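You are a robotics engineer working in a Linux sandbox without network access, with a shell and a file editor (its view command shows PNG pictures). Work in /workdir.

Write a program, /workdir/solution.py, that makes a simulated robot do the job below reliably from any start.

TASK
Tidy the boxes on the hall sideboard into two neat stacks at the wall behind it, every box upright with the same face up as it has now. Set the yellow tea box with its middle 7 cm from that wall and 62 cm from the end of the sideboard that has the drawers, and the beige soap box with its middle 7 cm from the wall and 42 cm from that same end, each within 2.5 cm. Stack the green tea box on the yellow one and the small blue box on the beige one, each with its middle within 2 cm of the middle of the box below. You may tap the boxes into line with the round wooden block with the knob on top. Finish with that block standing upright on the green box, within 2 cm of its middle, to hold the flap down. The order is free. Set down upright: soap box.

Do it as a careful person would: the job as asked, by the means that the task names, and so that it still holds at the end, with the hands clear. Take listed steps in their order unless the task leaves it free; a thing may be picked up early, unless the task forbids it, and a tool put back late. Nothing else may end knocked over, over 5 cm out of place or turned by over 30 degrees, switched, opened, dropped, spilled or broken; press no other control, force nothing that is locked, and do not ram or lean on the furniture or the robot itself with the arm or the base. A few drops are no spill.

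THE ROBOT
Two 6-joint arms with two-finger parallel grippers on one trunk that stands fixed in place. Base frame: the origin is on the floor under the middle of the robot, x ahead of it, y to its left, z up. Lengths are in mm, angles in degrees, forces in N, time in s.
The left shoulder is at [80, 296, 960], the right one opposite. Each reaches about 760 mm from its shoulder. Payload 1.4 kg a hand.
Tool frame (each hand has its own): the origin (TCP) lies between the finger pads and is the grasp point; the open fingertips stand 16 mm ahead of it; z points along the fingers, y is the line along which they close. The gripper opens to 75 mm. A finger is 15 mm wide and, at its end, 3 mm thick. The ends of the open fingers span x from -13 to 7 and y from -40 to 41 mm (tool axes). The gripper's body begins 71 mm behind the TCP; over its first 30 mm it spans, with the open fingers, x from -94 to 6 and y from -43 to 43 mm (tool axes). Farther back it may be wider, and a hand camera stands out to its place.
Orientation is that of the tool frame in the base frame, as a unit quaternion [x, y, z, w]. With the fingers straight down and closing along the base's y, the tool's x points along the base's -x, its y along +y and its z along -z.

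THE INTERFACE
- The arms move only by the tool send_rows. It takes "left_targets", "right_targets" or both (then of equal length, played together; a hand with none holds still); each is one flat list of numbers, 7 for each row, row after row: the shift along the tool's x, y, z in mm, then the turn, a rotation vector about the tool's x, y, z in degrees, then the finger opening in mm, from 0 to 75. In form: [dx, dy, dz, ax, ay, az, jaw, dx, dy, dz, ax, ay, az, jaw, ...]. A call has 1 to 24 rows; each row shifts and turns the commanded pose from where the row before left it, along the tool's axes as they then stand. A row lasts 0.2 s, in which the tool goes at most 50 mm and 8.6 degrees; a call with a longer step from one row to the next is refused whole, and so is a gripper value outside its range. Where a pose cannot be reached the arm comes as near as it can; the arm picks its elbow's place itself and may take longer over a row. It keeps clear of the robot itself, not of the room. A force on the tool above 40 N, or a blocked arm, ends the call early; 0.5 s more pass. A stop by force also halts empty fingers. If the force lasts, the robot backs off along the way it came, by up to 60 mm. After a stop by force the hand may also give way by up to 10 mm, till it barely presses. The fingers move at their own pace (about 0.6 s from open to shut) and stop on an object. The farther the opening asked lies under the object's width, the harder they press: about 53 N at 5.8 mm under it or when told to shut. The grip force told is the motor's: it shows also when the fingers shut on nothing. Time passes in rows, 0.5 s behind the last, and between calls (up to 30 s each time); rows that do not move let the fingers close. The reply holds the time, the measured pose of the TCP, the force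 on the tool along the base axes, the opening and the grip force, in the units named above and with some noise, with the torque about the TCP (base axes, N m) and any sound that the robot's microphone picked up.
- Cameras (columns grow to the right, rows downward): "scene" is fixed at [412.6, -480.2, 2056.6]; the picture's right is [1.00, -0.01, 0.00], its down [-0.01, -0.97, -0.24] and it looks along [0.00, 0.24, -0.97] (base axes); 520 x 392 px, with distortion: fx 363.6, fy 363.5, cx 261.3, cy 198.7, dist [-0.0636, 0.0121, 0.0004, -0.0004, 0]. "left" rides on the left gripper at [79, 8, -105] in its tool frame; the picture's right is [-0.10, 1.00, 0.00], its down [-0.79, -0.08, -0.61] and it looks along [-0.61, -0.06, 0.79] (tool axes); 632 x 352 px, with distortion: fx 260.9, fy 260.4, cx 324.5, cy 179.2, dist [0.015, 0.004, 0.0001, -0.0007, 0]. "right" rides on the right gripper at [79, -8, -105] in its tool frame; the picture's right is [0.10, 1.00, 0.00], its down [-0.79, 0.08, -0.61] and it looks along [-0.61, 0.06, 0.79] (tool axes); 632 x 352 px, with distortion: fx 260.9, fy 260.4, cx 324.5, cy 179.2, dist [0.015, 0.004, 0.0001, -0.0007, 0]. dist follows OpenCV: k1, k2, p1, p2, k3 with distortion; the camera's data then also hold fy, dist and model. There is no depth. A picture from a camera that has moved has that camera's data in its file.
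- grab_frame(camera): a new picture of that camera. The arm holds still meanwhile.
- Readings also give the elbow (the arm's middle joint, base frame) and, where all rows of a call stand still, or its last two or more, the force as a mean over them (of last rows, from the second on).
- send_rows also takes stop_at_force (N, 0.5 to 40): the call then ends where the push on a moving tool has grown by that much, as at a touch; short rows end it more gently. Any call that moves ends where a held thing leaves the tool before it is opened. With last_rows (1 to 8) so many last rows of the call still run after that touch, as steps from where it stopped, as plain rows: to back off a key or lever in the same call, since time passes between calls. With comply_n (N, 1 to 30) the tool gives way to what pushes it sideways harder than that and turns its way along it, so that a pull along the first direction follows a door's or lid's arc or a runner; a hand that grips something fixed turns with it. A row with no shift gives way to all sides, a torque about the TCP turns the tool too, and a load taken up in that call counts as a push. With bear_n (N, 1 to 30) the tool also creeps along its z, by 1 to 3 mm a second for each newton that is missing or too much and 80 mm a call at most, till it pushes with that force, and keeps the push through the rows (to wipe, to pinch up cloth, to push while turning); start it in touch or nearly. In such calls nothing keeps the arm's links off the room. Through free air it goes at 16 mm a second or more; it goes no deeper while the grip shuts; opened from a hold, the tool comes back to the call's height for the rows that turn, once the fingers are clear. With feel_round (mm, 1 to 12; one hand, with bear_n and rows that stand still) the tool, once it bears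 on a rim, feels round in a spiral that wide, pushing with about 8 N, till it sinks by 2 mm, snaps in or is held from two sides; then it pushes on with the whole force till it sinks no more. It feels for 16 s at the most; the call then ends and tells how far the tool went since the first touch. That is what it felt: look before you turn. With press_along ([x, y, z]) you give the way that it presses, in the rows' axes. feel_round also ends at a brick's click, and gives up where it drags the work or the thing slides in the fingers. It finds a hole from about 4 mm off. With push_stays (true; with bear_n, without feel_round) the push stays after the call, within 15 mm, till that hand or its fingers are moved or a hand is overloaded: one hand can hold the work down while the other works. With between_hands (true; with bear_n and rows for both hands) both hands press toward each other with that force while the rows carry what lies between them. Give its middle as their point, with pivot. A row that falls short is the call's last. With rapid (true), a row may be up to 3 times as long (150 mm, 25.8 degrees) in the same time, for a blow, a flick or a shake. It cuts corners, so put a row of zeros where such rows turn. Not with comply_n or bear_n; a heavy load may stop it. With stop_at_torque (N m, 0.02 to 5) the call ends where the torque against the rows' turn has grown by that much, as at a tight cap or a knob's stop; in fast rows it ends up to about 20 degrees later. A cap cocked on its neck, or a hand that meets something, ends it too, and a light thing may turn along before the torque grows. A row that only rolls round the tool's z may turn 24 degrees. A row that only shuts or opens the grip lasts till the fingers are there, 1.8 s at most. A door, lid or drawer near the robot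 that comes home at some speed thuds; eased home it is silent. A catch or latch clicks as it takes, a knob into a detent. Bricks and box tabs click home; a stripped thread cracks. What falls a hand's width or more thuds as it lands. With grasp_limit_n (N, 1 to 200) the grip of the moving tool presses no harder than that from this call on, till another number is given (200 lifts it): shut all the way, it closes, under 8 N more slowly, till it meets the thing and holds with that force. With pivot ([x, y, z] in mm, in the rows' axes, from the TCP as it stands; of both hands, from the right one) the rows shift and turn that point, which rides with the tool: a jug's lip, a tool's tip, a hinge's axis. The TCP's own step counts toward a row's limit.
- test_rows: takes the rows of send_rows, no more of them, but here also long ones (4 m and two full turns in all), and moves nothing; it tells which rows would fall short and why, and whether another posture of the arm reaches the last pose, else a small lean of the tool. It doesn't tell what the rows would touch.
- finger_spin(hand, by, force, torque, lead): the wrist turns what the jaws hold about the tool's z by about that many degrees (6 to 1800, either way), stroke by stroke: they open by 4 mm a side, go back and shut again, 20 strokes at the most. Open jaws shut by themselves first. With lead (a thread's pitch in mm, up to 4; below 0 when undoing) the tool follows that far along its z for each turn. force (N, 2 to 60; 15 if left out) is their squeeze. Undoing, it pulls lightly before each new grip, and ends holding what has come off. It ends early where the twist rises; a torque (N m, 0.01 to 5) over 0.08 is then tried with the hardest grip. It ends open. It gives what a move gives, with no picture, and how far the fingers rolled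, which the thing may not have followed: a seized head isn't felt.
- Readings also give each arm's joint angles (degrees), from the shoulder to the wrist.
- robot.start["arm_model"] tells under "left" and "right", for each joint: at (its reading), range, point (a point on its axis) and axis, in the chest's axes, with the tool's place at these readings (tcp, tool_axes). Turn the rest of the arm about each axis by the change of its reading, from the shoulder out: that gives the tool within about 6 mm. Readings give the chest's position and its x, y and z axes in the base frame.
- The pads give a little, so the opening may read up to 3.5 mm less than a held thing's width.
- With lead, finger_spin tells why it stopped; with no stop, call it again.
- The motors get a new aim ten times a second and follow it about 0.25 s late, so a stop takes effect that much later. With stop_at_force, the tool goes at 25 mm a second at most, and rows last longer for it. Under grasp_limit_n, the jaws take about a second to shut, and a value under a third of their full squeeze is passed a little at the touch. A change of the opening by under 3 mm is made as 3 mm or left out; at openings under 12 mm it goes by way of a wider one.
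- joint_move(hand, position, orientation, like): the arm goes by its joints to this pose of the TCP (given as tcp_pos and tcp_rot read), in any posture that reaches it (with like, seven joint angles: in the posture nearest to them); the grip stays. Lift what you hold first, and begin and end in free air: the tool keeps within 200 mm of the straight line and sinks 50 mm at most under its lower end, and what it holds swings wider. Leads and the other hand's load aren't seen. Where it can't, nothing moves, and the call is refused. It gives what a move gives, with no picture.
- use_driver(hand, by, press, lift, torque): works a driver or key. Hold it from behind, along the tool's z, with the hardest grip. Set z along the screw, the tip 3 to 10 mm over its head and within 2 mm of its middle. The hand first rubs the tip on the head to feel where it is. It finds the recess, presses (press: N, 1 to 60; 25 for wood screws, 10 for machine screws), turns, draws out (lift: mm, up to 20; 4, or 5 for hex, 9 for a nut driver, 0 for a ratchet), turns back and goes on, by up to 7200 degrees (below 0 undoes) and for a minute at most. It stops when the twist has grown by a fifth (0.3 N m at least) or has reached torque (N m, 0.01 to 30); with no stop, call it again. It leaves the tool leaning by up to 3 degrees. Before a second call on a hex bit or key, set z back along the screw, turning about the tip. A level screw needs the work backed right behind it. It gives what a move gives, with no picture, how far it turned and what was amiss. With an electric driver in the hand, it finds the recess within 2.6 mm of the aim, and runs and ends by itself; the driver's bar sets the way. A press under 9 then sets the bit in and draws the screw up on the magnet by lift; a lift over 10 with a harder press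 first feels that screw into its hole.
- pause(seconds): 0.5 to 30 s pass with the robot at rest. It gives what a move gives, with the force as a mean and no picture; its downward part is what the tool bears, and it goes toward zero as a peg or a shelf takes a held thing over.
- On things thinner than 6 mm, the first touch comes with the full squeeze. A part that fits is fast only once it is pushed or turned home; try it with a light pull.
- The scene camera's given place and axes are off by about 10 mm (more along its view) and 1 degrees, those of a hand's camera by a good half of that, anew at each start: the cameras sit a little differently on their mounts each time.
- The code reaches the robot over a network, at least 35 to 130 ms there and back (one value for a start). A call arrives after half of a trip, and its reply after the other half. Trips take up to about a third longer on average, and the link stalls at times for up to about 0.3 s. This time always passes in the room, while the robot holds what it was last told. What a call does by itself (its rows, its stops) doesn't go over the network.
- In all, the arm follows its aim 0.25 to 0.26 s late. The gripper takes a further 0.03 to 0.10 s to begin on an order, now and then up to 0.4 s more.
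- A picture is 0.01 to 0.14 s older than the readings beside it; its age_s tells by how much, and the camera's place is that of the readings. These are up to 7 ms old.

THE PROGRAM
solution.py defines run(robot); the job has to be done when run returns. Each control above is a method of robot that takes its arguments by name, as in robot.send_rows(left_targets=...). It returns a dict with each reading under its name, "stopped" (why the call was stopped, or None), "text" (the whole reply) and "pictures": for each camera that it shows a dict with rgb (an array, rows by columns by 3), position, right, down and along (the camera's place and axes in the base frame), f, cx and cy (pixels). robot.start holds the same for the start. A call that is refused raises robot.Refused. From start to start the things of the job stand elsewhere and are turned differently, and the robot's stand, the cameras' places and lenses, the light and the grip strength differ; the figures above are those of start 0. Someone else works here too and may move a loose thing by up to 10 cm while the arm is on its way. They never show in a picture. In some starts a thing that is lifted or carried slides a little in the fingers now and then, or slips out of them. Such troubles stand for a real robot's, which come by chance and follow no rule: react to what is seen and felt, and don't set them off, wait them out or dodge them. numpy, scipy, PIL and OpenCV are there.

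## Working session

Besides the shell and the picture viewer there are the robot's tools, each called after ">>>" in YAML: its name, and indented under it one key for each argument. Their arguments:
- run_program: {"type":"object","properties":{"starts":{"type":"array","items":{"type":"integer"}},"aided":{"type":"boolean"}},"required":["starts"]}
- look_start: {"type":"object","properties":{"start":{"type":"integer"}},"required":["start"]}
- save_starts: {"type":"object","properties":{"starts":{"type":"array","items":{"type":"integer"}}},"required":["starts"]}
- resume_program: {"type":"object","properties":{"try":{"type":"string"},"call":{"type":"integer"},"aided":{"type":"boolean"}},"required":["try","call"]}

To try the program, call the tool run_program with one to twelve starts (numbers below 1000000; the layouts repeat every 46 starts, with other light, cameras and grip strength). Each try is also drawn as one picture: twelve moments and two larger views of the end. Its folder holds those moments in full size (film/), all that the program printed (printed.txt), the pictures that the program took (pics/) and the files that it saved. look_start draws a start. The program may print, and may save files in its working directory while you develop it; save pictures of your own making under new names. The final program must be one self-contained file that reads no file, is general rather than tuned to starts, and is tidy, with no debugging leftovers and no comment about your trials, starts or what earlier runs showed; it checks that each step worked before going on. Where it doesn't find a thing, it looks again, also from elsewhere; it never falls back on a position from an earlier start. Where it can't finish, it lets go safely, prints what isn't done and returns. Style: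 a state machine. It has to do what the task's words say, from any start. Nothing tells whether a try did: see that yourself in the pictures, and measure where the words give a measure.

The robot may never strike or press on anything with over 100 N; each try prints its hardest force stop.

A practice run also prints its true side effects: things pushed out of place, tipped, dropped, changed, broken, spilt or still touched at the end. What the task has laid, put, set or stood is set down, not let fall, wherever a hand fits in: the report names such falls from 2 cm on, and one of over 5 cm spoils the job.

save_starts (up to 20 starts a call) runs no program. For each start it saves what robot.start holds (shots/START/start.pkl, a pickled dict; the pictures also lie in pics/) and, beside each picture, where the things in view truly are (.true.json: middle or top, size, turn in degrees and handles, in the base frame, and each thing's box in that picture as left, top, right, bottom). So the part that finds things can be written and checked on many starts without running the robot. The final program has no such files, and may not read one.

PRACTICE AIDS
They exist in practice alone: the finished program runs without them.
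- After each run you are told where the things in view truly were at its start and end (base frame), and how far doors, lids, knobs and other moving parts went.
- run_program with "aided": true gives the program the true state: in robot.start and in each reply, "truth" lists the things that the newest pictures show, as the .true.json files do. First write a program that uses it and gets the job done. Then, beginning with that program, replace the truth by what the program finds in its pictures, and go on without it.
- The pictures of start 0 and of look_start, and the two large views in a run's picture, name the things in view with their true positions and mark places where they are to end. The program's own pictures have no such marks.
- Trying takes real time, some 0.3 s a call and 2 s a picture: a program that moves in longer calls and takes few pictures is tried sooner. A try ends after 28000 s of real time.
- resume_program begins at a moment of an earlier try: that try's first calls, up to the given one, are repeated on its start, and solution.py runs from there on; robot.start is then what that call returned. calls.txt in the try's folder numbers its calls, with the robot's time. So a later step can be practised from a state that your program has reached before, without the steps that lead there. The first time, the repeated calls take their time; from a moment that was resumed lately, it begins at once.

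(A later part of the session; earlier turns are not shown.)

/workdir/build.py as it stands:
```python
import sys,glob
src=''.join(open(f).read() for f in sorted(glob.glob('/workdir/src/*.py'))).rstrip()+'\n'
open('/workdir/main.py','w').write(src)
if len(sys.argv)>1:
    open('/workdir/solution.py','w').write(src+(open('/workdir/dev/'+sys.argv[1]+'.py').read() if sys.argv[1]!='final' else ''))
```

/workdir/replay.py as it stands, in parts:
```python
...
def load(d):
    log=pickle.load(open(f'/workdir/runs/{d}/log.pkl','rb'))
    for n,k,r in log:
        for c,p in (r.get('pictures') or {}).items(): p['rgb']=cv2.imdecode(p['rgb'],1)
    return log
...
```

```bash
cd /workdir && cat src/80_machine.py
```

```text
# ------------------------------------------------------------ the state machine

class State(Enum):
    UNFOLD = auto()
    SURVEY = auto()
    SEARCH = auto()
    CALIBRATE = auto()
    CHOOSE = auto()
    APPROACH = auto()
    ALIGN = auto()
    GRASP = auto()
    LIFT = auto()
    CARRY = auto()
    LOWER = auto()
    SET_DOWN = auto()
    RELEASE = auto()
    WITHDRAW = auto()
    RECOVER = auto()
    VERIFY = auto()
    GIVE_UP = auto()
    DONE = auto()


class Job:
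    """Each state is the method of its name, which gives the next state."""
    LIMITS = {State.CHOOSE: 26, State.APPROACH: 6, State.SEARCH: 4, State.RECOVER: 10}

    def __init__(self, robot):
        self.robot = robot
        self.arms = [Arm(robot, "left"), Arm(robot, "right")]
        self.things = things_of_the_job()
        self.room = self.camera = None      # the sideboard and the scene camera's true pose
        self.visits = dict.fromkeys(State, 0)
        self.move = None                    # the pick and place in hand
        self.grip = None                    # the tool's pose in the axes of the held thing

    def run(self):
        state = State.UNFOLD
        while state is not State.DONE:
            self.visits[state] += 1
            if self.visits[state] > self.LIMITS.get(state, np.inf):
                state = State.GIVE_UP
            try:
                state = getattr(self, state.name.lower())()
            except (Interrupted, self.robot.Refused):
                state = State.DONE if state is State.GIVE_UP else State.RECOVER

    # Helpers

    @property
    def arm(self):
        return self.move.arm

    @property
    def thing(self):
        return self.move.thing

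    @property
    def planner(self):
        return Planner(self.room, self.things, self.arms)

    @property
    def wary(self):
        """Whether a doubtful picture is still a reason to begin the approach anew."""
        return self.visits[State.APPROACH] < 5

    def known(self, but=None):
        return [t for t in self.things if t.pose is not None and t is not but]

    def travel(self, arm, tool):
        """Take an empty hand to a pose; False if there is no clear way."""
        way = self.planner.transit(arm, arm.tool(), tool, arm.opening)
        if way is not None:
            arm.follow([way], pace=36)
        return way is not None

    def go_home(self, arm):
        if not (self.room and self.travel(arm, arm.tool_at(arm.home))):
            arm.move([shift(max(TOP + 130 - arm.tool()[2, 3], 0) * Z) @ arm.tool()], pace=24)
            arm.follow([np.linspace(arm.joints, arm.home, 30)], pace=30)
        arm.rest()

    def look(self, arm, sought=None):
        return arm.locate(arm.picture(), self.room, self.known(), sought=sought)

    def overview(self):
        view = View(self.robot.grab_frame(camera="scene")["pictures"]["scene"])
        overview = Overview(view, self.camera if self.room else view.pose,
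                            [arm.screen() for arm in self.arms], self.room)
        if self.room is None:
            overview.find_sideboard()
            self.room, self.camera = overview.room, overview.camera
        return overview

    def seek(self, overview):
        """Look for the things whose places are unknown, the most colourful first."""
        for thing in sorted(self.things, key=lambda t: -norm(t.colour[:2])):
            if thing.pose is None:
                thing.pose = overview.find(thing, self.known())

    def disturbed(self, overview, but=None):
        """Whether the overview shows that things have been moved; follows them.

        A thing that is not found at all may just stand in the arm's shadow, so that
        counts only the first time that the hand comes for something.
        """
        moved = False
        for thing in reversed(self.known(but)):
            pose = overview.find(thing, self.known(thing))
            if pose is None:
                moved |= self.visits[State.APPROACH] == 1
            elif norm(place_of(pose) - place_of(thing.pose)) > 10:
                thing.pose, thing.accepted, moved = pose, False, True
        return moved

    def pick_tool(self, outside=0.0):
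        """The tool's pose for the grip, or that share of the way out, by the thing's last pose.

        The hand follows a turn of the thing only as far as it is within the arm's reach.
        """
        pick, thing = self.move.pick, self.thing
        spun = wrap(yaw_of(thing.pose) - yaw_of(pick.pose), 180) * thing.cornered
        for yaw in yaw_of(pick.pose) + spun * np.array([1, 0.7, 0.4, 0]):
            moved = standing(place_of(thing.pose), yaw) @ inv(pick.pose)
            if self.arm.reaches(moved @ np.array([pick.tool, pick.outside()]), 0.5):
                break
        return moved @ shift(outside * pick.lead) @ pick.tool

    def holds(self):
        return (self.grip is not None
                and self.thing.neck - 9 < self.arm.width < self.thing.waist + 14)

    def bear_load(self):
        thing = self.thing
        self.arm.carry(thing.mass, apply(inv(self.grip), thing.half[None] * Z)[0])

    def look_at_load(self):
        """Measure how the thing sits in the fingers, and where the hand and the others are."""
        arm, thing = self.arm, self.thing
        view = arm.picture()
        self.grip[2, 3] = max(self.grip[2, 3], thing.lowest_grip(arm.width))
        grip = arm.locate_held(view, self.room, thing, self.grip)
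        if grip is not None:
            slid = norm(place_of(grip) - place_of(self.grip)) > 8
            self.grip = grip
            if slid:
                self.bear_load()
        thing.pose = arm.tool() @ inv(self.grip)
        overview = self.overview()
        self.disturbed(overview, but=thing)
        arm.locate(view, self.room, self.known(thing), held=thing)
        thing.pose = arm.tool() @ inv(self.grip)
        pose, proof, _ = overview.check(thing, thing.pose, self.known(thing))
        if proof > overview.PROOF:
            arm.correct((place_of(pose) - place_of(thing.pose)) * (0.4, 0.8, 0))
            thing.pose = arm.tool() @ inv(self.grip)

    # States

    def unfold(self):
        for arm in self.arms:
            self.go_home(arm)
        return State.SURVEY

    def survey(self):
        """Find the sideboard and every thing from above."""
        overview = self.overview()
        if self.room is None:
            return State.SEARCH
        for thing in reversed(self.known()):
            thing.pose = overview.find(thing, self.known(thing))
        self.seek(overview)
        if len(self.known()) < len(self.things):
            return State.SEARCH
        for thing in self.things:
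            thing.accepted = self.room.in_place(thing)
        return State.CHOOSE if self.visits[State.CALIBRATE] else State.CALIBRATE

    def search(self):
        """Look again with each arm elsewhere, from above and through the hand's camera."""
        for arm, inward in itertools.product(self.arms, (200, -60)):
            place = (330, arm.shoulder[1] + arm.side * inward, TOP + 290)
            lookout = arm.joints_for(pointing(place, arm.side * inward / 12, 55))
            arm.follow([np.linspace(arm.joints, lookout, 30)], pace=36)
            overview = self.overview()
            if self.room:
                self.seek(overview)
                view = arm.picture()
                arm.locate(view, self.room, self.known())
                self.seek(Overview(view, arm.camera_at(arm.joints),
                                   [arm.finger_screen(arm.tool())], self.room))
            arm.follow([np.linspace(arm.joints, arm.home, 30)], pace=36)
            if len(self.known()) == len(self.things):
                return State.CHOOSE if self.visits[State.CALIBRATE] else State.CALIBRATE
        return State.SURVEY

    def calibrate(self):
        """Learn each arm's errors from a few views of the things."""
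        for arm in self.arms:
            view = arm.picture()
            arm.find_fingers(view)
            arm.locate(view, self.room, self.known())
            nearest = sorted(self.known(), key=lambda t: abs(t.middle()[1] - arm.shoulder[1]))
            target = np.mean([t.middle() for t in nearest[:2]], 0)
            for distance, yaw, pitch in ((130, -15, 62), (60, 25, 42)):
                tool = (standing((*target[:2], TOP + 175), arm.side * yaw)
                        @ pointing(-distance * X, 0, pitch))
                if self.travel(arm, tool):
                    self.look(arm)
            self.go_home(arm)
        return State.SURVEY

    def choose(self):
        if all(self.room.in_place(t) for t in self.things):
            return State.VERIFY
        self.move = (self.planner.next_move()
                     or Planner(self.room, self.things, self.arms, margin=0.5).next_move())
        return State.APPROACH if self.move else State.GIVE_UP

    def approach(self):
        """Come down before the thing in steps, checking that nothing has been moved meanwhile."""
        arm, thing = self.arm, self.thing
        arm.opening = thing.opening
        first, *steps = self.planner.descent(arm, self.pick_tool(outside=1), thing.opening)
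        if not self.travel(arm, first) or self.wary and self.disturbed(self.overview()):
            return State.WITHDRAW
        for tool in steps:
            arm.move([tool], pace=16)
            if self.wary and self.disturbed(self.overview()):
                return State.WITHDRAW
        return State.ALIGN

    def align(self):
        """Bring the open fingers to the thing's end, guided by the hand's camera."""
        arm, thing = self.arm, self.thing
        mouth = 1 - 12 / norm(self.move.pick.lead)
        for attempt in range(4):
            before = place_of(thing.pose)
            seen = self.look(arm, thing).get(thing, 0) > (0.4 if self.wary else 0.2)
            if not (seen and arm.reaches(self.pick_tool(mouth), 0.1)):
                break
            if attempt and norm(place_of(thing.pose) - before) < 4:
                arm.settle(self.pick_tool(mouth), (6, 1.5, 8))
                return State.GRASP
            arm.move([self.pick_tool(mouth)], pace=10)
        self.go_home(arm)
        thing.pose = None
        return State.SURVEY

    def grasp(self):
        arm, thing = self.arm, self.thing
        arm.move([self.pick_tool()], pace=12)
        if self.look(arm, thing).get(thing, 1) < 0.25 and self.wary:
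            return State.RELEASE
        arm.settle(self.pick_tool(), (3, 2, 3))
        grip = self.move.grip() @ inv(self.pick_tool()) @ arm.tool()
        self.grip = spin(2, -yaw_of(grip)) @ grip
        self.grip[1, 3] = 0.0
        arm.set_opening(0, grasp_limit_n=thing.squeeze)
        return State.LIFT if self.holds() else State.RELEASE

    def lift(self):
        self.bear_load()
        self.arm.move([shift(HOVER * Z) @ self.arm.tool()], pace=8)
        self.visits[State.APPROACH] = self.visits[State.CARRY] = 0
        return State.CARRY

    def carry(self):
        """Check the load and the scene, then go one stage: before the stack, or above the goal."""
        arm, thing = self.arm, self.thing
        self.look_at_load()
        if not self.holds():
            return State.RECOVER
        planner = Planner(self.room, self.things, self.arms, margin=0.3)
        move = planner.onward(self.move, self.grip) if self.visits[State.CARRY] < 9 else None
        if move is None:
            return State.LOWER
        self.move = move
        before, above = (stride(pose @ move.grip(), arm.tool()) for pose in move.way[-2:])
        if above < 25:
            return State.SET_DOWN
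        tools = (move.way[-1:] if before < 25 else move.way[:-1]) @ move.grip()
        arm.move(tools)
        arm.settle(tools[-1], (6, 5, 6))
        return State.CARRY

    def lower(self):
        """With no sound way on, bring the thing down where it is."""
        arm, thing = self.arm, self.thing
        outline = apply(thing.pose, thing.skin())
        level = max([TOP] + [t.height() for t in self.known(thing)
                             if t.distance(outline * (1, 1, 0) + t.middle() * Z).min() < 0])
        drop = level - apply(thing.pose, thing.corners)[:, 2].min()
        arm.carry(0.0)
        arm.move([shift(drop * Z) @ arm.tool()], pace=8)
        thing.pose = standing((*place_of(thing.pose)[:2], level), yaw_of(thing.pose))
        return State.RELEASE

    def set_down(self):
        arm, thing, pose = self.arm, self.thing, self.move.put.pose
        tool = self.move.put.tool
        arm.settle(shift(HOVER * Z) @ tool, (5, 2.5, 5))
        arm.move([shift(4 * Z) @ tool], pace=6)
        arm.carry(0.0)
        for depth in (2, 6):
            arm.move([shift(-depth * Z) @ tool], pace=4)
            if arm.tool()[2, 3] < tool[2, 3] + 2.5:
                break
        held = arm.tool() @ inv(self.grip)
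        thing.pose = standing((*place_of(held)[:2], pose[2, 3]), yaw_of(held))
        return State.RELEASE

    def release(self):
        """Open the fingers, draw them straight out, and look at what they have left."""
        arm = self.arm
        arm.carry(0.0)
        arm.set_opening(self.thing.opening)
        self.grip = None
        stance = min(self.move.pick, self.move.put,
                     key=lambda s: norm(place_of(s.tool) - place_of(arm.tool())))
        arm.move([shift(stance.lead) @ arm.tool()], pace=12)
        self.look(arm, self.thing)
        return State.WITHDRAW

    def withdraw(self):
        self.go_home(self.arm)
        return State.SURVEY

    def recover(self):
        """After a stop or a loss: go on with what is still held, or clear the hands away."""
        if self.holds():
            return State.CARRY
        if self.grip is not None:
            arm, thing = self.arm, self.thing
            arm.carry(0.0)
            arm.set_opening(75)
            self.grip = None
            arm.move([shift(50 * Z) @ arm.tool() @ shift(-70 * Z)], pace=12)
            thing.pose = None
        return State.UNFOLD

    def verify(self):
        """Look at the stacks from the side as well."""
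        for base in (t for t in self.things if t.support is None):
            arm = min(self.arms, key=lambda a: abs(a.shoulder[1] - base.middle()[1]))
            if self.travel(arm, pointing(base.middle() + (-250, 0, 130), 0, 10)):
                self.look(arm)
            self.go_home(arm)
        return State.DONE if all(self.room.in_place(t) for t in self.things) else State.SURVEY

    def give_up(self):
        """Say what is left, let go safely and clear the hands away."""
        left = [t.name for t in self.things if not (self.room and self.room.in_place(t))]
        print("Not done, these are not in place:", ", ".join(left))
        if self.holds():
            self.lower()
            self.release()
        self.unfold()
        return State.DONE


def run(robot):
    Job(robot).run()
```

```bash
cd /workdir && python - <<'E'
import json,glob,pickle
for s in (13,59):
    for f in glob.glob(f'shots/{s}/**/*scene*.true.json',recursive=True):
        d=json.load(open(f))
        d=d if isinstance(d,list) else d.get('things',d)
        for t in d:
            print(s,{k:t[k] for k in t if k in('name','middle','turn','top')})
E
python - <<'E'
import pickle
L=pickle.load(open('/workdir/runs/022_start151/log.pkl','rb'))
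print(type(L),len(L))
x=L[0]
print(type(x), x if not hasattr(x,'keys') else x.keys())
E
cat dev/wrap.py | head -80
```

```text
13 {'name': 'camomile box'}
13 {'name': 'hall sideboard', 'top': [530.0, -100.0, 890.0]}
13 {'name': 'mint tea box'}
13 {'name': 'laundry soap bar'}
13 {'name': 'dye box'}
13 {'name': 'grater pusher'}
13 {'name': 'hall bulb drawer'}
13 {'name': 'hall cupboard right door'}
13 {'name': 'hall linen drawer'}
59 {'name': 'camomile box'}
59 {'name': 'hall sideboard', 'top': [530.0, -100.0, 890.0]}
59 {'name': 'mint tea box'}
59 {'name': 'laundry soap bar'}
59 {'name': 'dye box'}
59 {'name': 'grater pusher'}
59 {'name': 'hall bulb drawer'}
59 {'name': 'hall cupboard right door'}
59 {'name': 'hall linen drawer'}
<class 'list'> 260
<class 'tuple'> ('start', {}, {'stopped': None, 'text': 'clock: 0.0\nleft_tcp_pos: [298.0, 244.5, 885.0]\nleft_tcp_rot: [0.0, 1.0, -0.003, -0.003]\nleft_contact_force: [0.2, 0.8, 0.0]\nleft_torque: [-0.02, -0.02, -0.01]\nleft_grip_width: 74.9\nleft_grip_force: 0.1\nleft_joint angles: [10.9, 7.7, 0.0, 118.6, 53.9, 89.6, 11.0]\nleft_elbow: [114.0, 289.1, 1221.8]\nright_tcp_pos: [287.8, -566.7, 886.6]\nright_tcp_rot: [0.002, 1.0, -0.005, 0.001]\nright_contact_force: [0.4, 0.1, 0.3]\nright_torque: [0.0, -0.01, 0.0]\nright_grip_width: 74.9\nright_grip_force: 0.0\nright_joint angles: [-44.3, 26.2, 0.0, 93.7, 59.7, 90.4, -44.1]\nright_elbow: [157.9, -395.0, 1197.1]\nchest position: [-0.0, -0.0, 960.0]\nchest axes: [[1.0, 0.0, 0.0], [0.0, 1.0, 0.0], [0.0, 0.0, 1.0]]', 'clock': 0.0, 'left_tcp_pos': [298.0, 244.5, 885.0], 'left_tcp_rot': [0.0, 1.0, -0.003, -0.003], 'left_contact_force': [0.2, 0.8, 0.0], 'left_torque': [-0.02, -0.02, -0.01], 'left_grip_width': 74.9, 'left_grip_force': 0.1, 'left_joint angles': [10.9, 7.7, 0.0, 118.6, 53.9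, 89.6, 11.0], 'left_elbow': [114.0, 289.1, 1221.8], 'right_tcp_pos': [287.8, -566.7, 886.6], 'right_tcp_rot': [0.002, 1.0, -0.005, 0.001], 'right_contact_force': [0.4, 0.1, 0.3], 'right_torque': [0.0, -0.01, 0.0], 'right_grip_width': 74.9, 'right_grip_force': 0.0, 'right_joint angles': [-44.3, 26.2, 0.0, 93.7, 59.7, 90.4, -44.1], 'right_elbow': [157.9, -395.0, 1197.1], 'chest position': [-0.0, -0.0, 960.0], 'chest axes': [[1.0, 0.0, 0.0], [0.0, 1.0, 0.0], [0.0, 0.0, 1.0]], 'truth': [{'name': 'camomile box', 'centre': [474.0, -259.0, 926.0], 'size': [120.0, 62.0, 72.0], 'yaw': -178.0, 'tilt': 0, 'foot_top_z': [890.0, 962.0]}, {'name': 'hall sideboard', 'top': [530.0, -100.0, 890.0], 'size': [340.0, 1000.0], 'yaw': -180.0}, {'name': 'mint tea box', 'centre': [470.0, -180.0, 926.0], 'size': [120.0, 62.0, 72.0], 'yaw': -180.0, 'tilt': 0, 'foot_top_z': [890.0, 962.0]}, {'name': 'laundry soap bar', 'centre': [439.0, 51.0, 920.0], 'size': [92.0, 42.0, 60.0], 'yaw': -90.0, 'tilt': 0, 'foot_top_z': [890.0, 950.0]}, {'name': 'dye box', 'centre': [462.0, 168.0, 940.0], 'size': [66.0, 26.0, 100.0], 'yaw': -90.0, 'tilt': 0, 'foot_top_z': [890.0, 990.0]}, {'name': 'grater pusher', 'centre': [405.0, -91.0, 941.0], 'size': [58.0, 58.0, 102.0], 'yaw': 38.0, 'tilt': 0, 'foot_top_z': [890.0, 992.0], 'handles': [[405.0, -91.0, 970.0]]}, {'name': 'hall bulb drawer', 'centre': [465.0, 200.0, 731.0], 'handles': [[320.0, 200.0, 752.0]], 'moves': 'slides', 'axis': [-1.0, 0.0, 0.0], 'now': 0.0, 'shut_open': [0.0, 210.0]}, {'name': 'hall cupboard right door', 'centre': [356.0, -502.0, 482.0], 'handles': [[320.0, -382.0, 762.0]], 'moves': 'turns', 'axis': [0.0, 0.0, 1.0], 'pivot': [349.0, -648.0, 100.0], 'now': 0.0, 'shut_open': [0.0, 105.0]}, {'name': 'hall linen drawer', 'centre': [465.0, 200.0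, 498.0], 'handles': [[320.0, 200.0, 520.0]], 'moves': 'slides', 'axis': [-1.0, 0.0, 0.0], 'now': 0.0, 'shut_open': [0.0, 210.0]}], 'pictures': {'scene': {'position': array([ 517.5,  -69.2, 2113.6]), 'right': array([0.8158, 0.5784, 0.    ]), 'down': array([ 0.5737, -0.8091, -0.1274]), 'along': array([-0.0737,  0.104 , -0.9918]), 'f': 496.8, 'cx': 261.3, 'cy': 198.7, 'fy': 496.6, 'dist': array([-0.0636,  0.0121,  0.0004, -0.0004,  0.    ]), 'model': 'radial', 'age_s': 0.073, 'rgb': array([137,  80,  78, ...,  66,  96, 130], shape=(311198,), dtype=uint8)}, 'right': {'position': array([ 209. , -573.9,  991.1]), 'right': array([-0.0946,  0.9954, -0.011 ]), 'down': array([0.787 , 0.0815, 0.6115]), 'along': array([ 0.6096,  0.0491, -0.7912]), 'f': 260.9, 'cx': 324.5, 'cy': 179.2, 'fy': 260.4, 'dist': array([ 0.015 ,  0.004 ,  0.0001, -0.0007,  0.    ]), 'model': 'radial', 'age_s': 0.025, 'rgb': array([137,  80,  78, ...,  66,  96, 130], shape=(285268,), dtype=uint8)}, 'left': {'position': array([218.3, 252.6, 990.1]), 'right': array([ 0.0961,  0.9953, -0.0063]), 'down': array([ 0.7906, -0.0724,  0.6081]), 'along': array([ 0.6048, -0.0635, -0.7939]), 'f': 260.9, 'cx': 324.5, 'cy': 179.2, 'fy': 260.4, 'dist': array([ 0.015 ,  0.004 ,  0.0001, -0.0007,  0.    ]), 'model': 'radial', 'age_s': 0.031, 'rgb': array([137,  80,  78, ...,  66,  96, 130], shape=(332352,), dtype=uint8)}}, 'arm_model': {'left': {'at': [10.95, 7.67, 0.0, 118.59, 53.94, 89.64, 10.96], 'range': [[-148.0, 173.0], [-88.0, 118.0], [0.0, 0.0], [2.0, 175.0], [-88.0, 88.0], [2.0, 178.0], [-118.0, 118.0]], 'point': [[60.0, 300.0, -40.9], [79.6, 296.2, 0.0], [79.6, 296.2, 0.0], [114.2, 289.5, 261.6], [343.0, 245.2, 165.1], [381.6, 237.8, 91.0], [342.6, 245.1, 55.8]], 'axis': [[0.0, 0.0, -1.0], [0.1899, 0.9818, 0.0], [0.0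, 0.0, 0.0], [0.1899, 0.9818, 0.0], [0.1899, 0.9818, 0.0], [0.9818, -0.1899, -0.0034], [0.0045, 0.0055, 1.0]], 'slides': [False, False, False, False, False, False, False], 'tcp': [298.0, 244.4, -75.0], 'tool_axes': [[-1.0, -0.0002, 0.0045], [-0.0003, 1.0, -0.0055], [-0.0045, -0.0055, -1.0]]}, 'right': {'at': [-44.3, 26.17, 0.0, 93.69, 59.66, 90.39, -44.09], 'range': [[-148.0, 173.0], [-88.0, 118.0], [0.0, 0.0], [2.0, 175.0], [-88.0, 88.0], [2.0, 178.0], [-118.0, 118.0]], 'point': [[60.0, -300.0, -40.9], [74.3, -314.0, 0.0], [74.3, -314.0, 0.0], [157.7, -395.3, 236.9], [331.1, -564.5, 167.0], [359.8, -592.6, 93.3], [331.6, -565.4, 57.7]], 'axis': [[0.0, 0.0, 1.0], [0.6984, 0.7157, 0.0], [0.0, 0.0, 0.0], [0.6984, 0.7157, 0.0], [0.6984, 0.7157, 0.0], [-0.7157, 0.6984, -0.0084], [0.0013, -0.0107, -0.9999]], 'slides': [False, False, False, False, False, False, False], 'tcp': [287.8, -566.6, -73.4], 'tool_axes': [[-1.0, 0.0037, -0.0013], [0.0037, 0.9999, -0.0107], [0.0013, -0.0107, -0.9999]]}}})


# ======================= development wrapper =======================
import pickle as _pk, sys as _sys, time as _time, traceback as _tb
_NAMES={'laun':0,'dye ':1,'camo':2,'mint':3,'grat':4}
_SHORT=['soap','blue','yell','gree','bloc']
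class _Rec:
    def __init__(s,robot):
        s.notes=[];s.corner=None;s.fits=None;s._r=robot;s.start=robot.start;s.Refused=robot.Refused;s.log=[('start',{},dict(robot.start))];s.truth={};s.clock=0;s.see(robot.start);s.last={}
    def see(s,r):
        for t in r.get('truth',None) or []:
            if t['name'][:4] in _NAMES: s.truth[_NAMES[t['name'][:4]]]=t
            if 'drawer' in t['name'] and s.corner is None: s.corner=np.array([t['centre'][0]+285,t['centre'][1]+260,0])
        s.clock=r.get('clock',s.clock)
    def __getattr__(s,n):
        f=getattr(s._r,n)
        def g(**k):
            try: r=f(**k)
            except s.Refused as e:
                s.log.append((n,k,dict(refused=str(e))));s.notes.append(f'REFUSED@{len(s.log)-1} {str(e)[:150]}');raise
            s.log.append((n,k,dict(r)));s.see(r)
            odd=[l for l in r.get('text','').split('\n') if l[:4] not in('left','righ','ches','cloc','trut','take') and l]
            if r.get('stopped') or odd: s.notes.append(f"@{len(s.log)-1}:{r.get('stopped') or ''} {' '.join(odd)[:110] if not r.get('stopped') else ''}")
            if 'clock' in r: s.last=r
            return r
        return g
def _instrument(robot,out):
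    np.set_printoptions(precision=1,suppress=True,linewidth=200)
    J=Job(robot);brief=robot.notes
    def P(*a): print(f'[{len(robot.log)-1:3d} {robot.clock:5.1f}]',*a,file=out)
    def err(t):
        k=J.things.index(t);T=robot.truth.get(k)
        if T is None or t.pose is None or robot.corner is None: return ''
        off=np.array([J.room.wall,J.room.end,0])-robot.corner
        return f"e{t.middle()-off-np.array(T['centre'])} y{wrap(yaw_of(t.pose)-T['yaw'],180)*t.cornered:.0f} tilt {tilt_of(t.pose):.0f}/{T['tilt']}"
    nm=lambda t:_SHORT[J.things.index(t)]
    def wrapm(cls,name,after):
        f=getattr(cls,name);f=getattr(f,'_f',f)
        def g(self,*a,**k):
            r=f(self,*a,**k);after(self,r,a,k);return r
        g._f=f;setattr(cls,name,g)
    last={}
    wrapm(Outlines,'fit',lambda s,r,a,k:last.update(fit=r,o=s))
    def sc(): return f"sc{last['fit'].score:.2f} n{last['fit'].sought.sum()}" if last['fit'] else 'nofit'
    def keep(tag): 
        if getattr(robot,'fits',None) is not None: robot.fits.append((len(robot.log)-1,tag,last['o'],last['fit']))
    wrapm(Arm,'locate',lambda s,r,a,k:(keep('loc'),P('   loc',s.name[0],sc(),' '.join(f'{nm(t)}{v:.2f}' for t,v in r.items()),err(k['sought']) if k.get('sought') else (err(k['held']) if k.get('held') else s.errors))))
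    wrapm(Arm,'locate_held',lambda s,r,a,k:(keep('held'),P('   held',sc(),None if r is None else twist_between(a[3],r)),(r is None or stride(a[3],r)>36 or norm(place_of(r)-place_of(a[3]))>7) and brief.append(f'SLID@{len(robot.log)-1}'+('?' if r is None else str(twist_between(a[3],r)[[0,2,4]])))))
    wrapm(Arm,'correct',lambda s,r,a,k:P('   correct',a[0]))
    wrapm(Arm,'find_fingers',lambda s,r,a,k:P('   fingers',r,s.errors[12:]))
    wrapm(Overview,'check',lambda s,r,a,k:(last.get('o') and keep('chk'),P('   chk',nm(a[0]),round(r[1],2),round(r[2],2),place_of(r[0])) if r[1]<.7 and a[1] is a[0].pose else 0))
    def sent(s,r,a,k):
        e=twist_between(s.chain(s.command+s.sag(s.command)-s.bias)[2],s.chain(s.joints)[2]);L=robot.last
        P('   go',s.name[0],len(a[0]),place_of(s.tool()),'err',e[:3],'F',L.get(s.name+'_contact_force'),'w',s.width,L.get(s.name+'_grip_force'),*[l for l in L['text'].split('\n') if any(w in l for w in('reach','sound','clear','thud','heard'))])
    wrapm(Arm,'send',sent)
    wrapm(Job,'disturbed',lambda s,r,a,k:r and (brief.append(f'MOVED@{len(robot.log)-1}'),P('   MOVED',' | '.join(f'{nm(t)} {err(t)}' for t in s.known()))))
    for st in State:
        n=st.name.lower()
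        if n=='done': continue
        def after(s,r,a,k,n=n):
            x=''
            if n=='choose' and r is State.APPROACH:
                m=s.move;g=m.grip();x=f"{nm(m.thing)}:{m.arm.name[0]} p{np.degrees(np.arcsin(-g[2,2])):.0f} b{abs(g[0,3]):.0f} h{g[2,3]:.0f} s{yaw_of(g):.0f} {place_of(m.pick.pose)}>{place_of(m.put.pose)} z{m.way[2][2,3]-TOP:.0f} c{m.cost:.0f}";brief.append(nm(m.thing)+('*' if norm(place_of(m.put.pose)-s.room.goal(m.thing))>20 else ''))
            if n=='survey': x=' | '.join(f'{nm(t)} '+(err(t) or str(place_of(t.pose)) if t.pose is not None else 'NONE') for t in s.things)
            if n=='carry' and r is not State.RECOVER: x=f'{s.move.delivers} {err(s.thing)} {place_of(s.move.put.pose)} grip{place_of(s.grip)} p{np.degrees(np.arcsin(-s.grip[2,2])):.0f}'
            if (n,r.name) not in _USUAL: brief.append(f'({n}>{r.name}@{len(robot.log)-1})')
            P(n.upper(),'->',r.name,x)
        wrapm(Job,n,after)
    return J,brief
_USUAL={('unfold','SURVEY'),('survey','CALIBRATE'),('calibrate','SURVEY'),('survey','CHOOSE'),('choose','APPROACH'),('approach','ALIGN'),('align','GRASP'),('grasp','LIFT'),('lift','CARRY'),('carry','SET_DOWN'),('carry','CARRY'),('set_down','RELEASE'),('release','WITHDRAW'),('withdraw','SURVEY'),('choose','VERIFY'),('verify','DONE')}
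def run(robot):
    R=_Rec(robot);out=open('out.txt','w',buffering=1);J,brief=_instrument(R,out)
    try: J.run()
    except Exception:
        _tb.print_exc(file=out);brief.append(_tb.format_exc()[-300:])
    out.close();print(' '.join(brief),f't={R.clock}')
    for n,k,r in R.log:
        if r.get('pictures'): r['pictures']={c:{**p,'rgb':cv2.imencode('.png',np.asarray(p['rgb']))[1]} for c,p in r['pictures'].items()}
    _pk.dump(R.log,open('log.pkl','wb'))
```

View /workdir/runs/022_start151/film/00_0s.png

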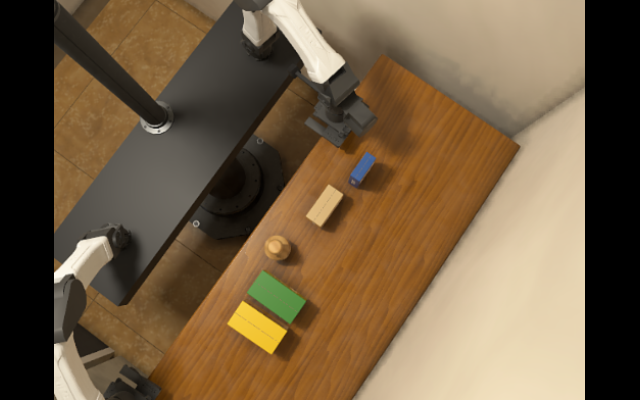

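```bash
cd /workdir && python build.py final && cmp solution.py main.py && wc -l solution.py && grep -nE "open\(|pickle|truth|import |print\(" solution.py; python -m pyflakes solution.py 2>&1 | head; awk 'length>100' solution.py | wc -l; cp solution.py sol_023_final.py
```

```text
1740 solution.py
8:import itertools
9:from dataclasses import dataclass, field
10:from enum import Enum, auto
11:from functools import cached_property
13:import cv2
14:import numpy as np
15:from scipy.spatial import ConvexHull
16:from scipy.spatial.transform import Rotation
1731:        print("Not done, these are not in place:", ", ".join(left))
python3.13: No module named pyflakes
0
```

```bash
cd /workdir && cat src/00_head.py src/10_geometry.py src/20_world.py
```

```text
"""Tidy the boxes on the hall sideboard into two stacks at the wall.

A state machine picks and places one thing at a time. The things are found by
fitting their outlines to the pictures; the same fits calibrate the arms. A
planner chooses hand, grip and route, and first sets a thing aside where it is
in the way or has to be turned. Lengths are in mm, angles in degrees.
"""
import itertools
from dataclasses import dataclass, field
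from enum import Enum, auto
from functools import cached_property

import cv2
import numpy as np
from scipy.spatial import ConvexHull
from scipy.spatial.transform import Rotation


# ------------------------------------------------------------------ geometry

X, Y, Z = np.eye(3)
inv = np.linalg.inv
norm = np.linalg.norm


def spin(axis, angle):
    """Poses turned by the given angles about axis 0, 1 or 2."""
    angle = np.radians(angle)
    i, j = (axis + 1) % 3, (axis + 2) % 3
    pose = np.tile(np.eye(4), np.shape(angle) + (1, 1))
    pose[..., i, i] = pose[..., j, j] = np.cos(angle)
    pose[..., j, i] = np.sin(angle)
    pose[..., i, j] = -pose[..., j, i]
    return pose


def shift(offset):
    """Poses shifted by the given offsets."""
    pose = np.tile(np.eye(4), np.shape(offset)[:-1] + (1, 1))
    pose[..., :3, 3] = offset
    return pose


def standing(place, yaw=0.0):
    return shift(place) @ spin(2, yaw)


def pointing(place, yaw, pitch):
    """Tool pose whose fingers point `pitch` below the level and close level."""
    return standing(place, yaw) @ spin(1, 90.0 + np.asarray(pitch))


def place_of(pose):
    return pose[..., :3, 3]


def yaw_of(pose):
    return np.degrees(np.arctan2(-pose[..., 0, 1], pose[..., 1, 1]))


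def tilt_of(pose):
    return np.degrees(np.arccos(np.clip(pose[2, 2], -1, 1)))


def wrap(angle, period=360.0):
    return (angle + period / 2) % period - period / 2


def apply(pose, points):
    return points @ np.swapaxes(pose[..., :3, :3], -1, -2) + pose[..., None, :3, 3]


def nudge(pose, twist):
    """The pose shifted by twist[:3] and turned about its origin by twist[3:]."""
    moved = shift(twist[:3]) @ pose
    moved[:3, :3] = Rotation.from_rotvec(twist[3:], degrees=True).as_matrix() @ pose[:3, :3]
    return moved


def twist_between(start, end):
    """The twist that nudges one pose into the other."""
    turn = Rotation.from_matrix(end[:3, :3] @ start[:3, :3].T).as_rotvec(degrees=True)
    return np.r_[place_of(end) - place_of(start), turn]


def line(start, end, step=10.0):
    """Poses along the straight way between two poses."""
    twist = twist_between(start, end)
    count = int(max(norm(twist[:3]), 4 * norm(twist[3:])) / step) + 2
    return np.array([nudge(start, twist * t) for t in np.linspace(0, 1, count)])


def corner_distance(a, b):
    """Signed distance from the quadrant in which both coordinates are negative."""
    return np.sqrt(np.maximum(a, 0) ** 2 + np.maximum(b, 0) ** 2) + np.minimum(np.maximum(a, b), 0)


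def block_distance(points, half, rounding=0.0):
    """Signed distance from a centred block whose upright edges may be rounded."""
    x, y, z = (abs(points[..., i]) - half[i] for i in range(3))
    return corner_distance(corner_distance(x + rounding, y + rounding) - rounding, z)


def corners(low, high):
    return np.array(list(itertools.product(*zip(low, high))), float)


def lathe(profile):
    angles = np.radians(np.arange(0, 360, 15))
    return [(r * np.cos(a), r * np.sin(a), z) for r, z in profile for a in angles]


class Solid:
    """The convex hull of some points."""

    def __init__(self, points, creased=True):
        points = np.asarray(points, float)
        hull = ConvexHull(points)
        faces = hull.equations
        edges = [(np.delete(hull.simplices[i], k), i, j)
                 for i, around in enumerate(hull.neighbors) for k, j in enumerate(around)
                 if i < j and faces[i, :3] @ faces[j, :3] < 0.9999]
        self.planes = np.unique(faces.round(6), axis=0)
        self.ends = points[[edge[0] for edge in edges]]
        self.sides = faces[[edge[1:] for edge in edges]]
        self.sharp = creased & ((self.sides[:, 0, :3] * self.sides[:, 1, :3]).sum(1) < 0.5)

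    def visible_edges(self, eye):
        facing = self.sides[..., :3] @ eye + self.sides[..., 3]
        rim = (facing[:, 0] > 0) != (facing[:, 1] > 0)
        crease = self.sharp & (facing.min(1) > 0.08 * norm(eye - self.ends.mean(1), axis=1))
        return self.ends[rim | crease]

    def hides(self, eye, points, grow):
        """Which lines of sight from the eye to the points pass through the solid."""
        a = self.planes[:, :3] @ eye + self.planes[:, 3] - grow
        b = points @ self.planes[:, :3].T + self.planes[:, 3] - grow
        cut = a / np.where(abs(a - b) < 1e-9, 1e-9, a - b)
        enter = np.where(a > b, cut, 0).max(1)
        leave = np.where(a > b, 1, np.where(a > 0, -1, np.where(b > 0, cut, 1))).min(1)
        return enter < leave - 1e-6


# ------------------------------------------------------ the things and the room

TOP = 890.0                         # height of the sideboard's top
DEPTH, LENGTH = 420.0, 1120.0       # its size, from the wall and from the drawer end
FROM_WALL = 70.0                    # where the middle of a stack belongs
PLACE_TOLERANCE, STACK_TOLERANCE = 25.0, 20.0


@dataclass(eq=False)
class Thing:
    """A loose thing. Its pose is the middle of its foot, with x along its length."""
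    name: str
    size: tuple
    mass: float                     # kg
    colour: tuple                   # of its top against the wood: log R/G, log B/G, log light
    opening: float                  # of the fingers round it
    squeeze: float
    backs: tuple                    # grip points: how far short of its middle ...
    heights: tuple                  # ... and how high
    from_end: float = None          # its goal: so far from the drawer end ...
    support: "Thing" = None         # ... or on this thing
    pose: np.ndarray = None
    accepted: bool = False          # it was in place when last seen
    cornered = True
    rings = ()                      # heights and radii of circles in its outline
    spins = (0.0, 180.0)
    skews = (0.0, -12.0, 12.0, -24.0, 24.0)

    def __post_init__(self):
        self.half = np.array(self.size) / 2
        self.corners = corners(self.half * (-1, -1, 0), self.half * (1, 1, 2))
        self.solids = [Solid(self.corners)]
        self.waist = self.neck = self.size[1]       # its width at a grip, and the least
        self.face_height = self.size[2]

    def shape_distance(self, points):
        return block_distance(points - self.half * Z, self.half)

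    def distance(self, points):
        return self.shape_distance((points - place_of(self.pose)) @ self.pose[:3, :3])

    def lowest_grip(self, width):
        """The least height at which fingers so far apart can hold it."""
        return 0.0

    def skin(self):
        """Points round its sides."""
        along = np.linspace(-1, 1, int(self.size[0] / 20) + 2)
        rim = [(a, b) for a in along for b in (-1, 1)] + [(-1, 0), (1, 0)]
        return np.array([(a, b, c) for a, b in rim for c in (0, 1)]) * self.half

    def face(self):
        """Points on the face that is seen from above."""
        x, y = np.meshgrid(*(np.arange(4 - half, half - 3, 4) for half in self.half[:2]))
        points = np.c_[x.ravel(), y.ravel(), np.full(x.size, self.face_height)]
        return points[self.shape_distance(points - 15 * Z) < -3]

    def middle(self):
        return place_of(self.pose) + self.pose[:3, 2] * self.half[2]

    def height(self):
        return apply(self.pose, self.corners)[:, 2].max()

    def bears(self, other):
        """Whether the other thing stands on this one."""
        foot = place_of(other.pose)
        return other is not self and foot[2] > self.height() - 10 and self.distance(foot) < 5


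class Block(Thing):
    """The round wooden block with a knob on top."""
    cornered = False
    rings = ((50, 29), (93, 17.5))
    spins = tuple(np.arange(0.0, 360.0, 15.0))
    skews = (0.0,)

    def __post_init__(self):
        super().__post_init__()
        self.solids = [Solid(lathe([(28.5, 0), (28.5, 50)]))]
        self.solids += [Solid(lathe(profile), creased=False) for profile in (
            [(27, 50), (11, 60)], [(12, 55), (12, 88)],
            [(11, 81), (17, 90), (16.5, 96), (11, 101)])]
        self.neck = 24.0
        self.face_height = 55.0

    def shape_distance(self, points):
        return np.minimum(block_distance(points - 27 * Z, (29, 29, 27), 29),
                          block_distance(points - 78 * Z, (17.5, 17.5, 24), 17.5))

    def lowest_grip(self, width):
        return 72.0 if width < 45 else 0.0

    def skin(self):
        return np.array(lathe([(29, 0), (29, 50)]))[::2]


def things_of_the_job():
    """The things, in the order in which they are best put in place."""
    soap = Thing("beige soap box", (92, 42, 60), 0.25, (-0.24, 0.37, 0.65), 75, 30,
                 (0, 10, 20, 28), (30, 38, 45, 51), from_end=420)
    blue = Thing("small blue box", (66, 26, 100), 0.03, (-0.68, 1.09, 0.05), 58, 15,
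                 (0, 10, 18), (52, 64, 75, 85), support=soap)
    yellow = Thing("yellow tea box", (120, 62, 72), 0.05, (-0.24, -0.5, 0.44), 75, 15,
                   (0, 14, 28, 40), (34, 43, 51, 60), from_end=620)
    green = Thing("green tea box", (120, 62, 72), 0.05, (-0.88, 0.04, 0.13), 75, 15,
                  (0, 14, 28, 40), (34, 43, 51, 60), support=yellow)
    block = Block("wooden block", (58, 58, 102), 0.14, (-0.17, 0.29, 0.59), 75, 25,
                  (0,), (20, 25, 30, 36, 42), support=green)
    return [soap, blue, yellow, green, block]


class Room:
    """The sideboard, the walls round it and the robot's own stand."""

    def __init__(self, wall, end):
        self.wall, self.end = wall, end

    def distance(self, points):
        x, y = points[..., 0], points[..., 1]
        walls = np.minimum(self.wall - x, np.minimum(self.end - y, y - self.end + LENGTH + 100))
        top = block_distance(points - (self.wall, self.end, 0), (DEPTH, LENGTH, TOP))
        return np.minimum.reduce([walls, top, block_distance(points, (185, 420, 925))])

    def goal(self, thing):
        """Where the middle of the thing's foot belongs."""
        below = thing.support
        if below is None:
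            return np.array([self.wall - FROM_WALL, self.end - thing.from_end, TOP])
        foot = place_of(below.pose) if self.in_place(below) else self.goal(below)
        return foot + below.size[2] * Z

    def miss(self, thing):
        return norm((thing.middle() - self.goal(thing))[:2])

    def in_place(self, thing):
        """Whether the thing stands upright at its goal, with some tolerance to spare."""
        if thing.pose is None or thing.support and not self.in_place(thing.support):
            return False
        spare = 1.5 if thing.accepted else 4.5
        tolerance = STACK_TOLERANCE if thing.support else PLACE_TOLERANCE
        return (self.miss(thing) < tolerance - spare and tilt_of(thing.pose) < 10
                and abs(thing.pose[2, 3] - self.goal(thing)[2]) < 10)
```

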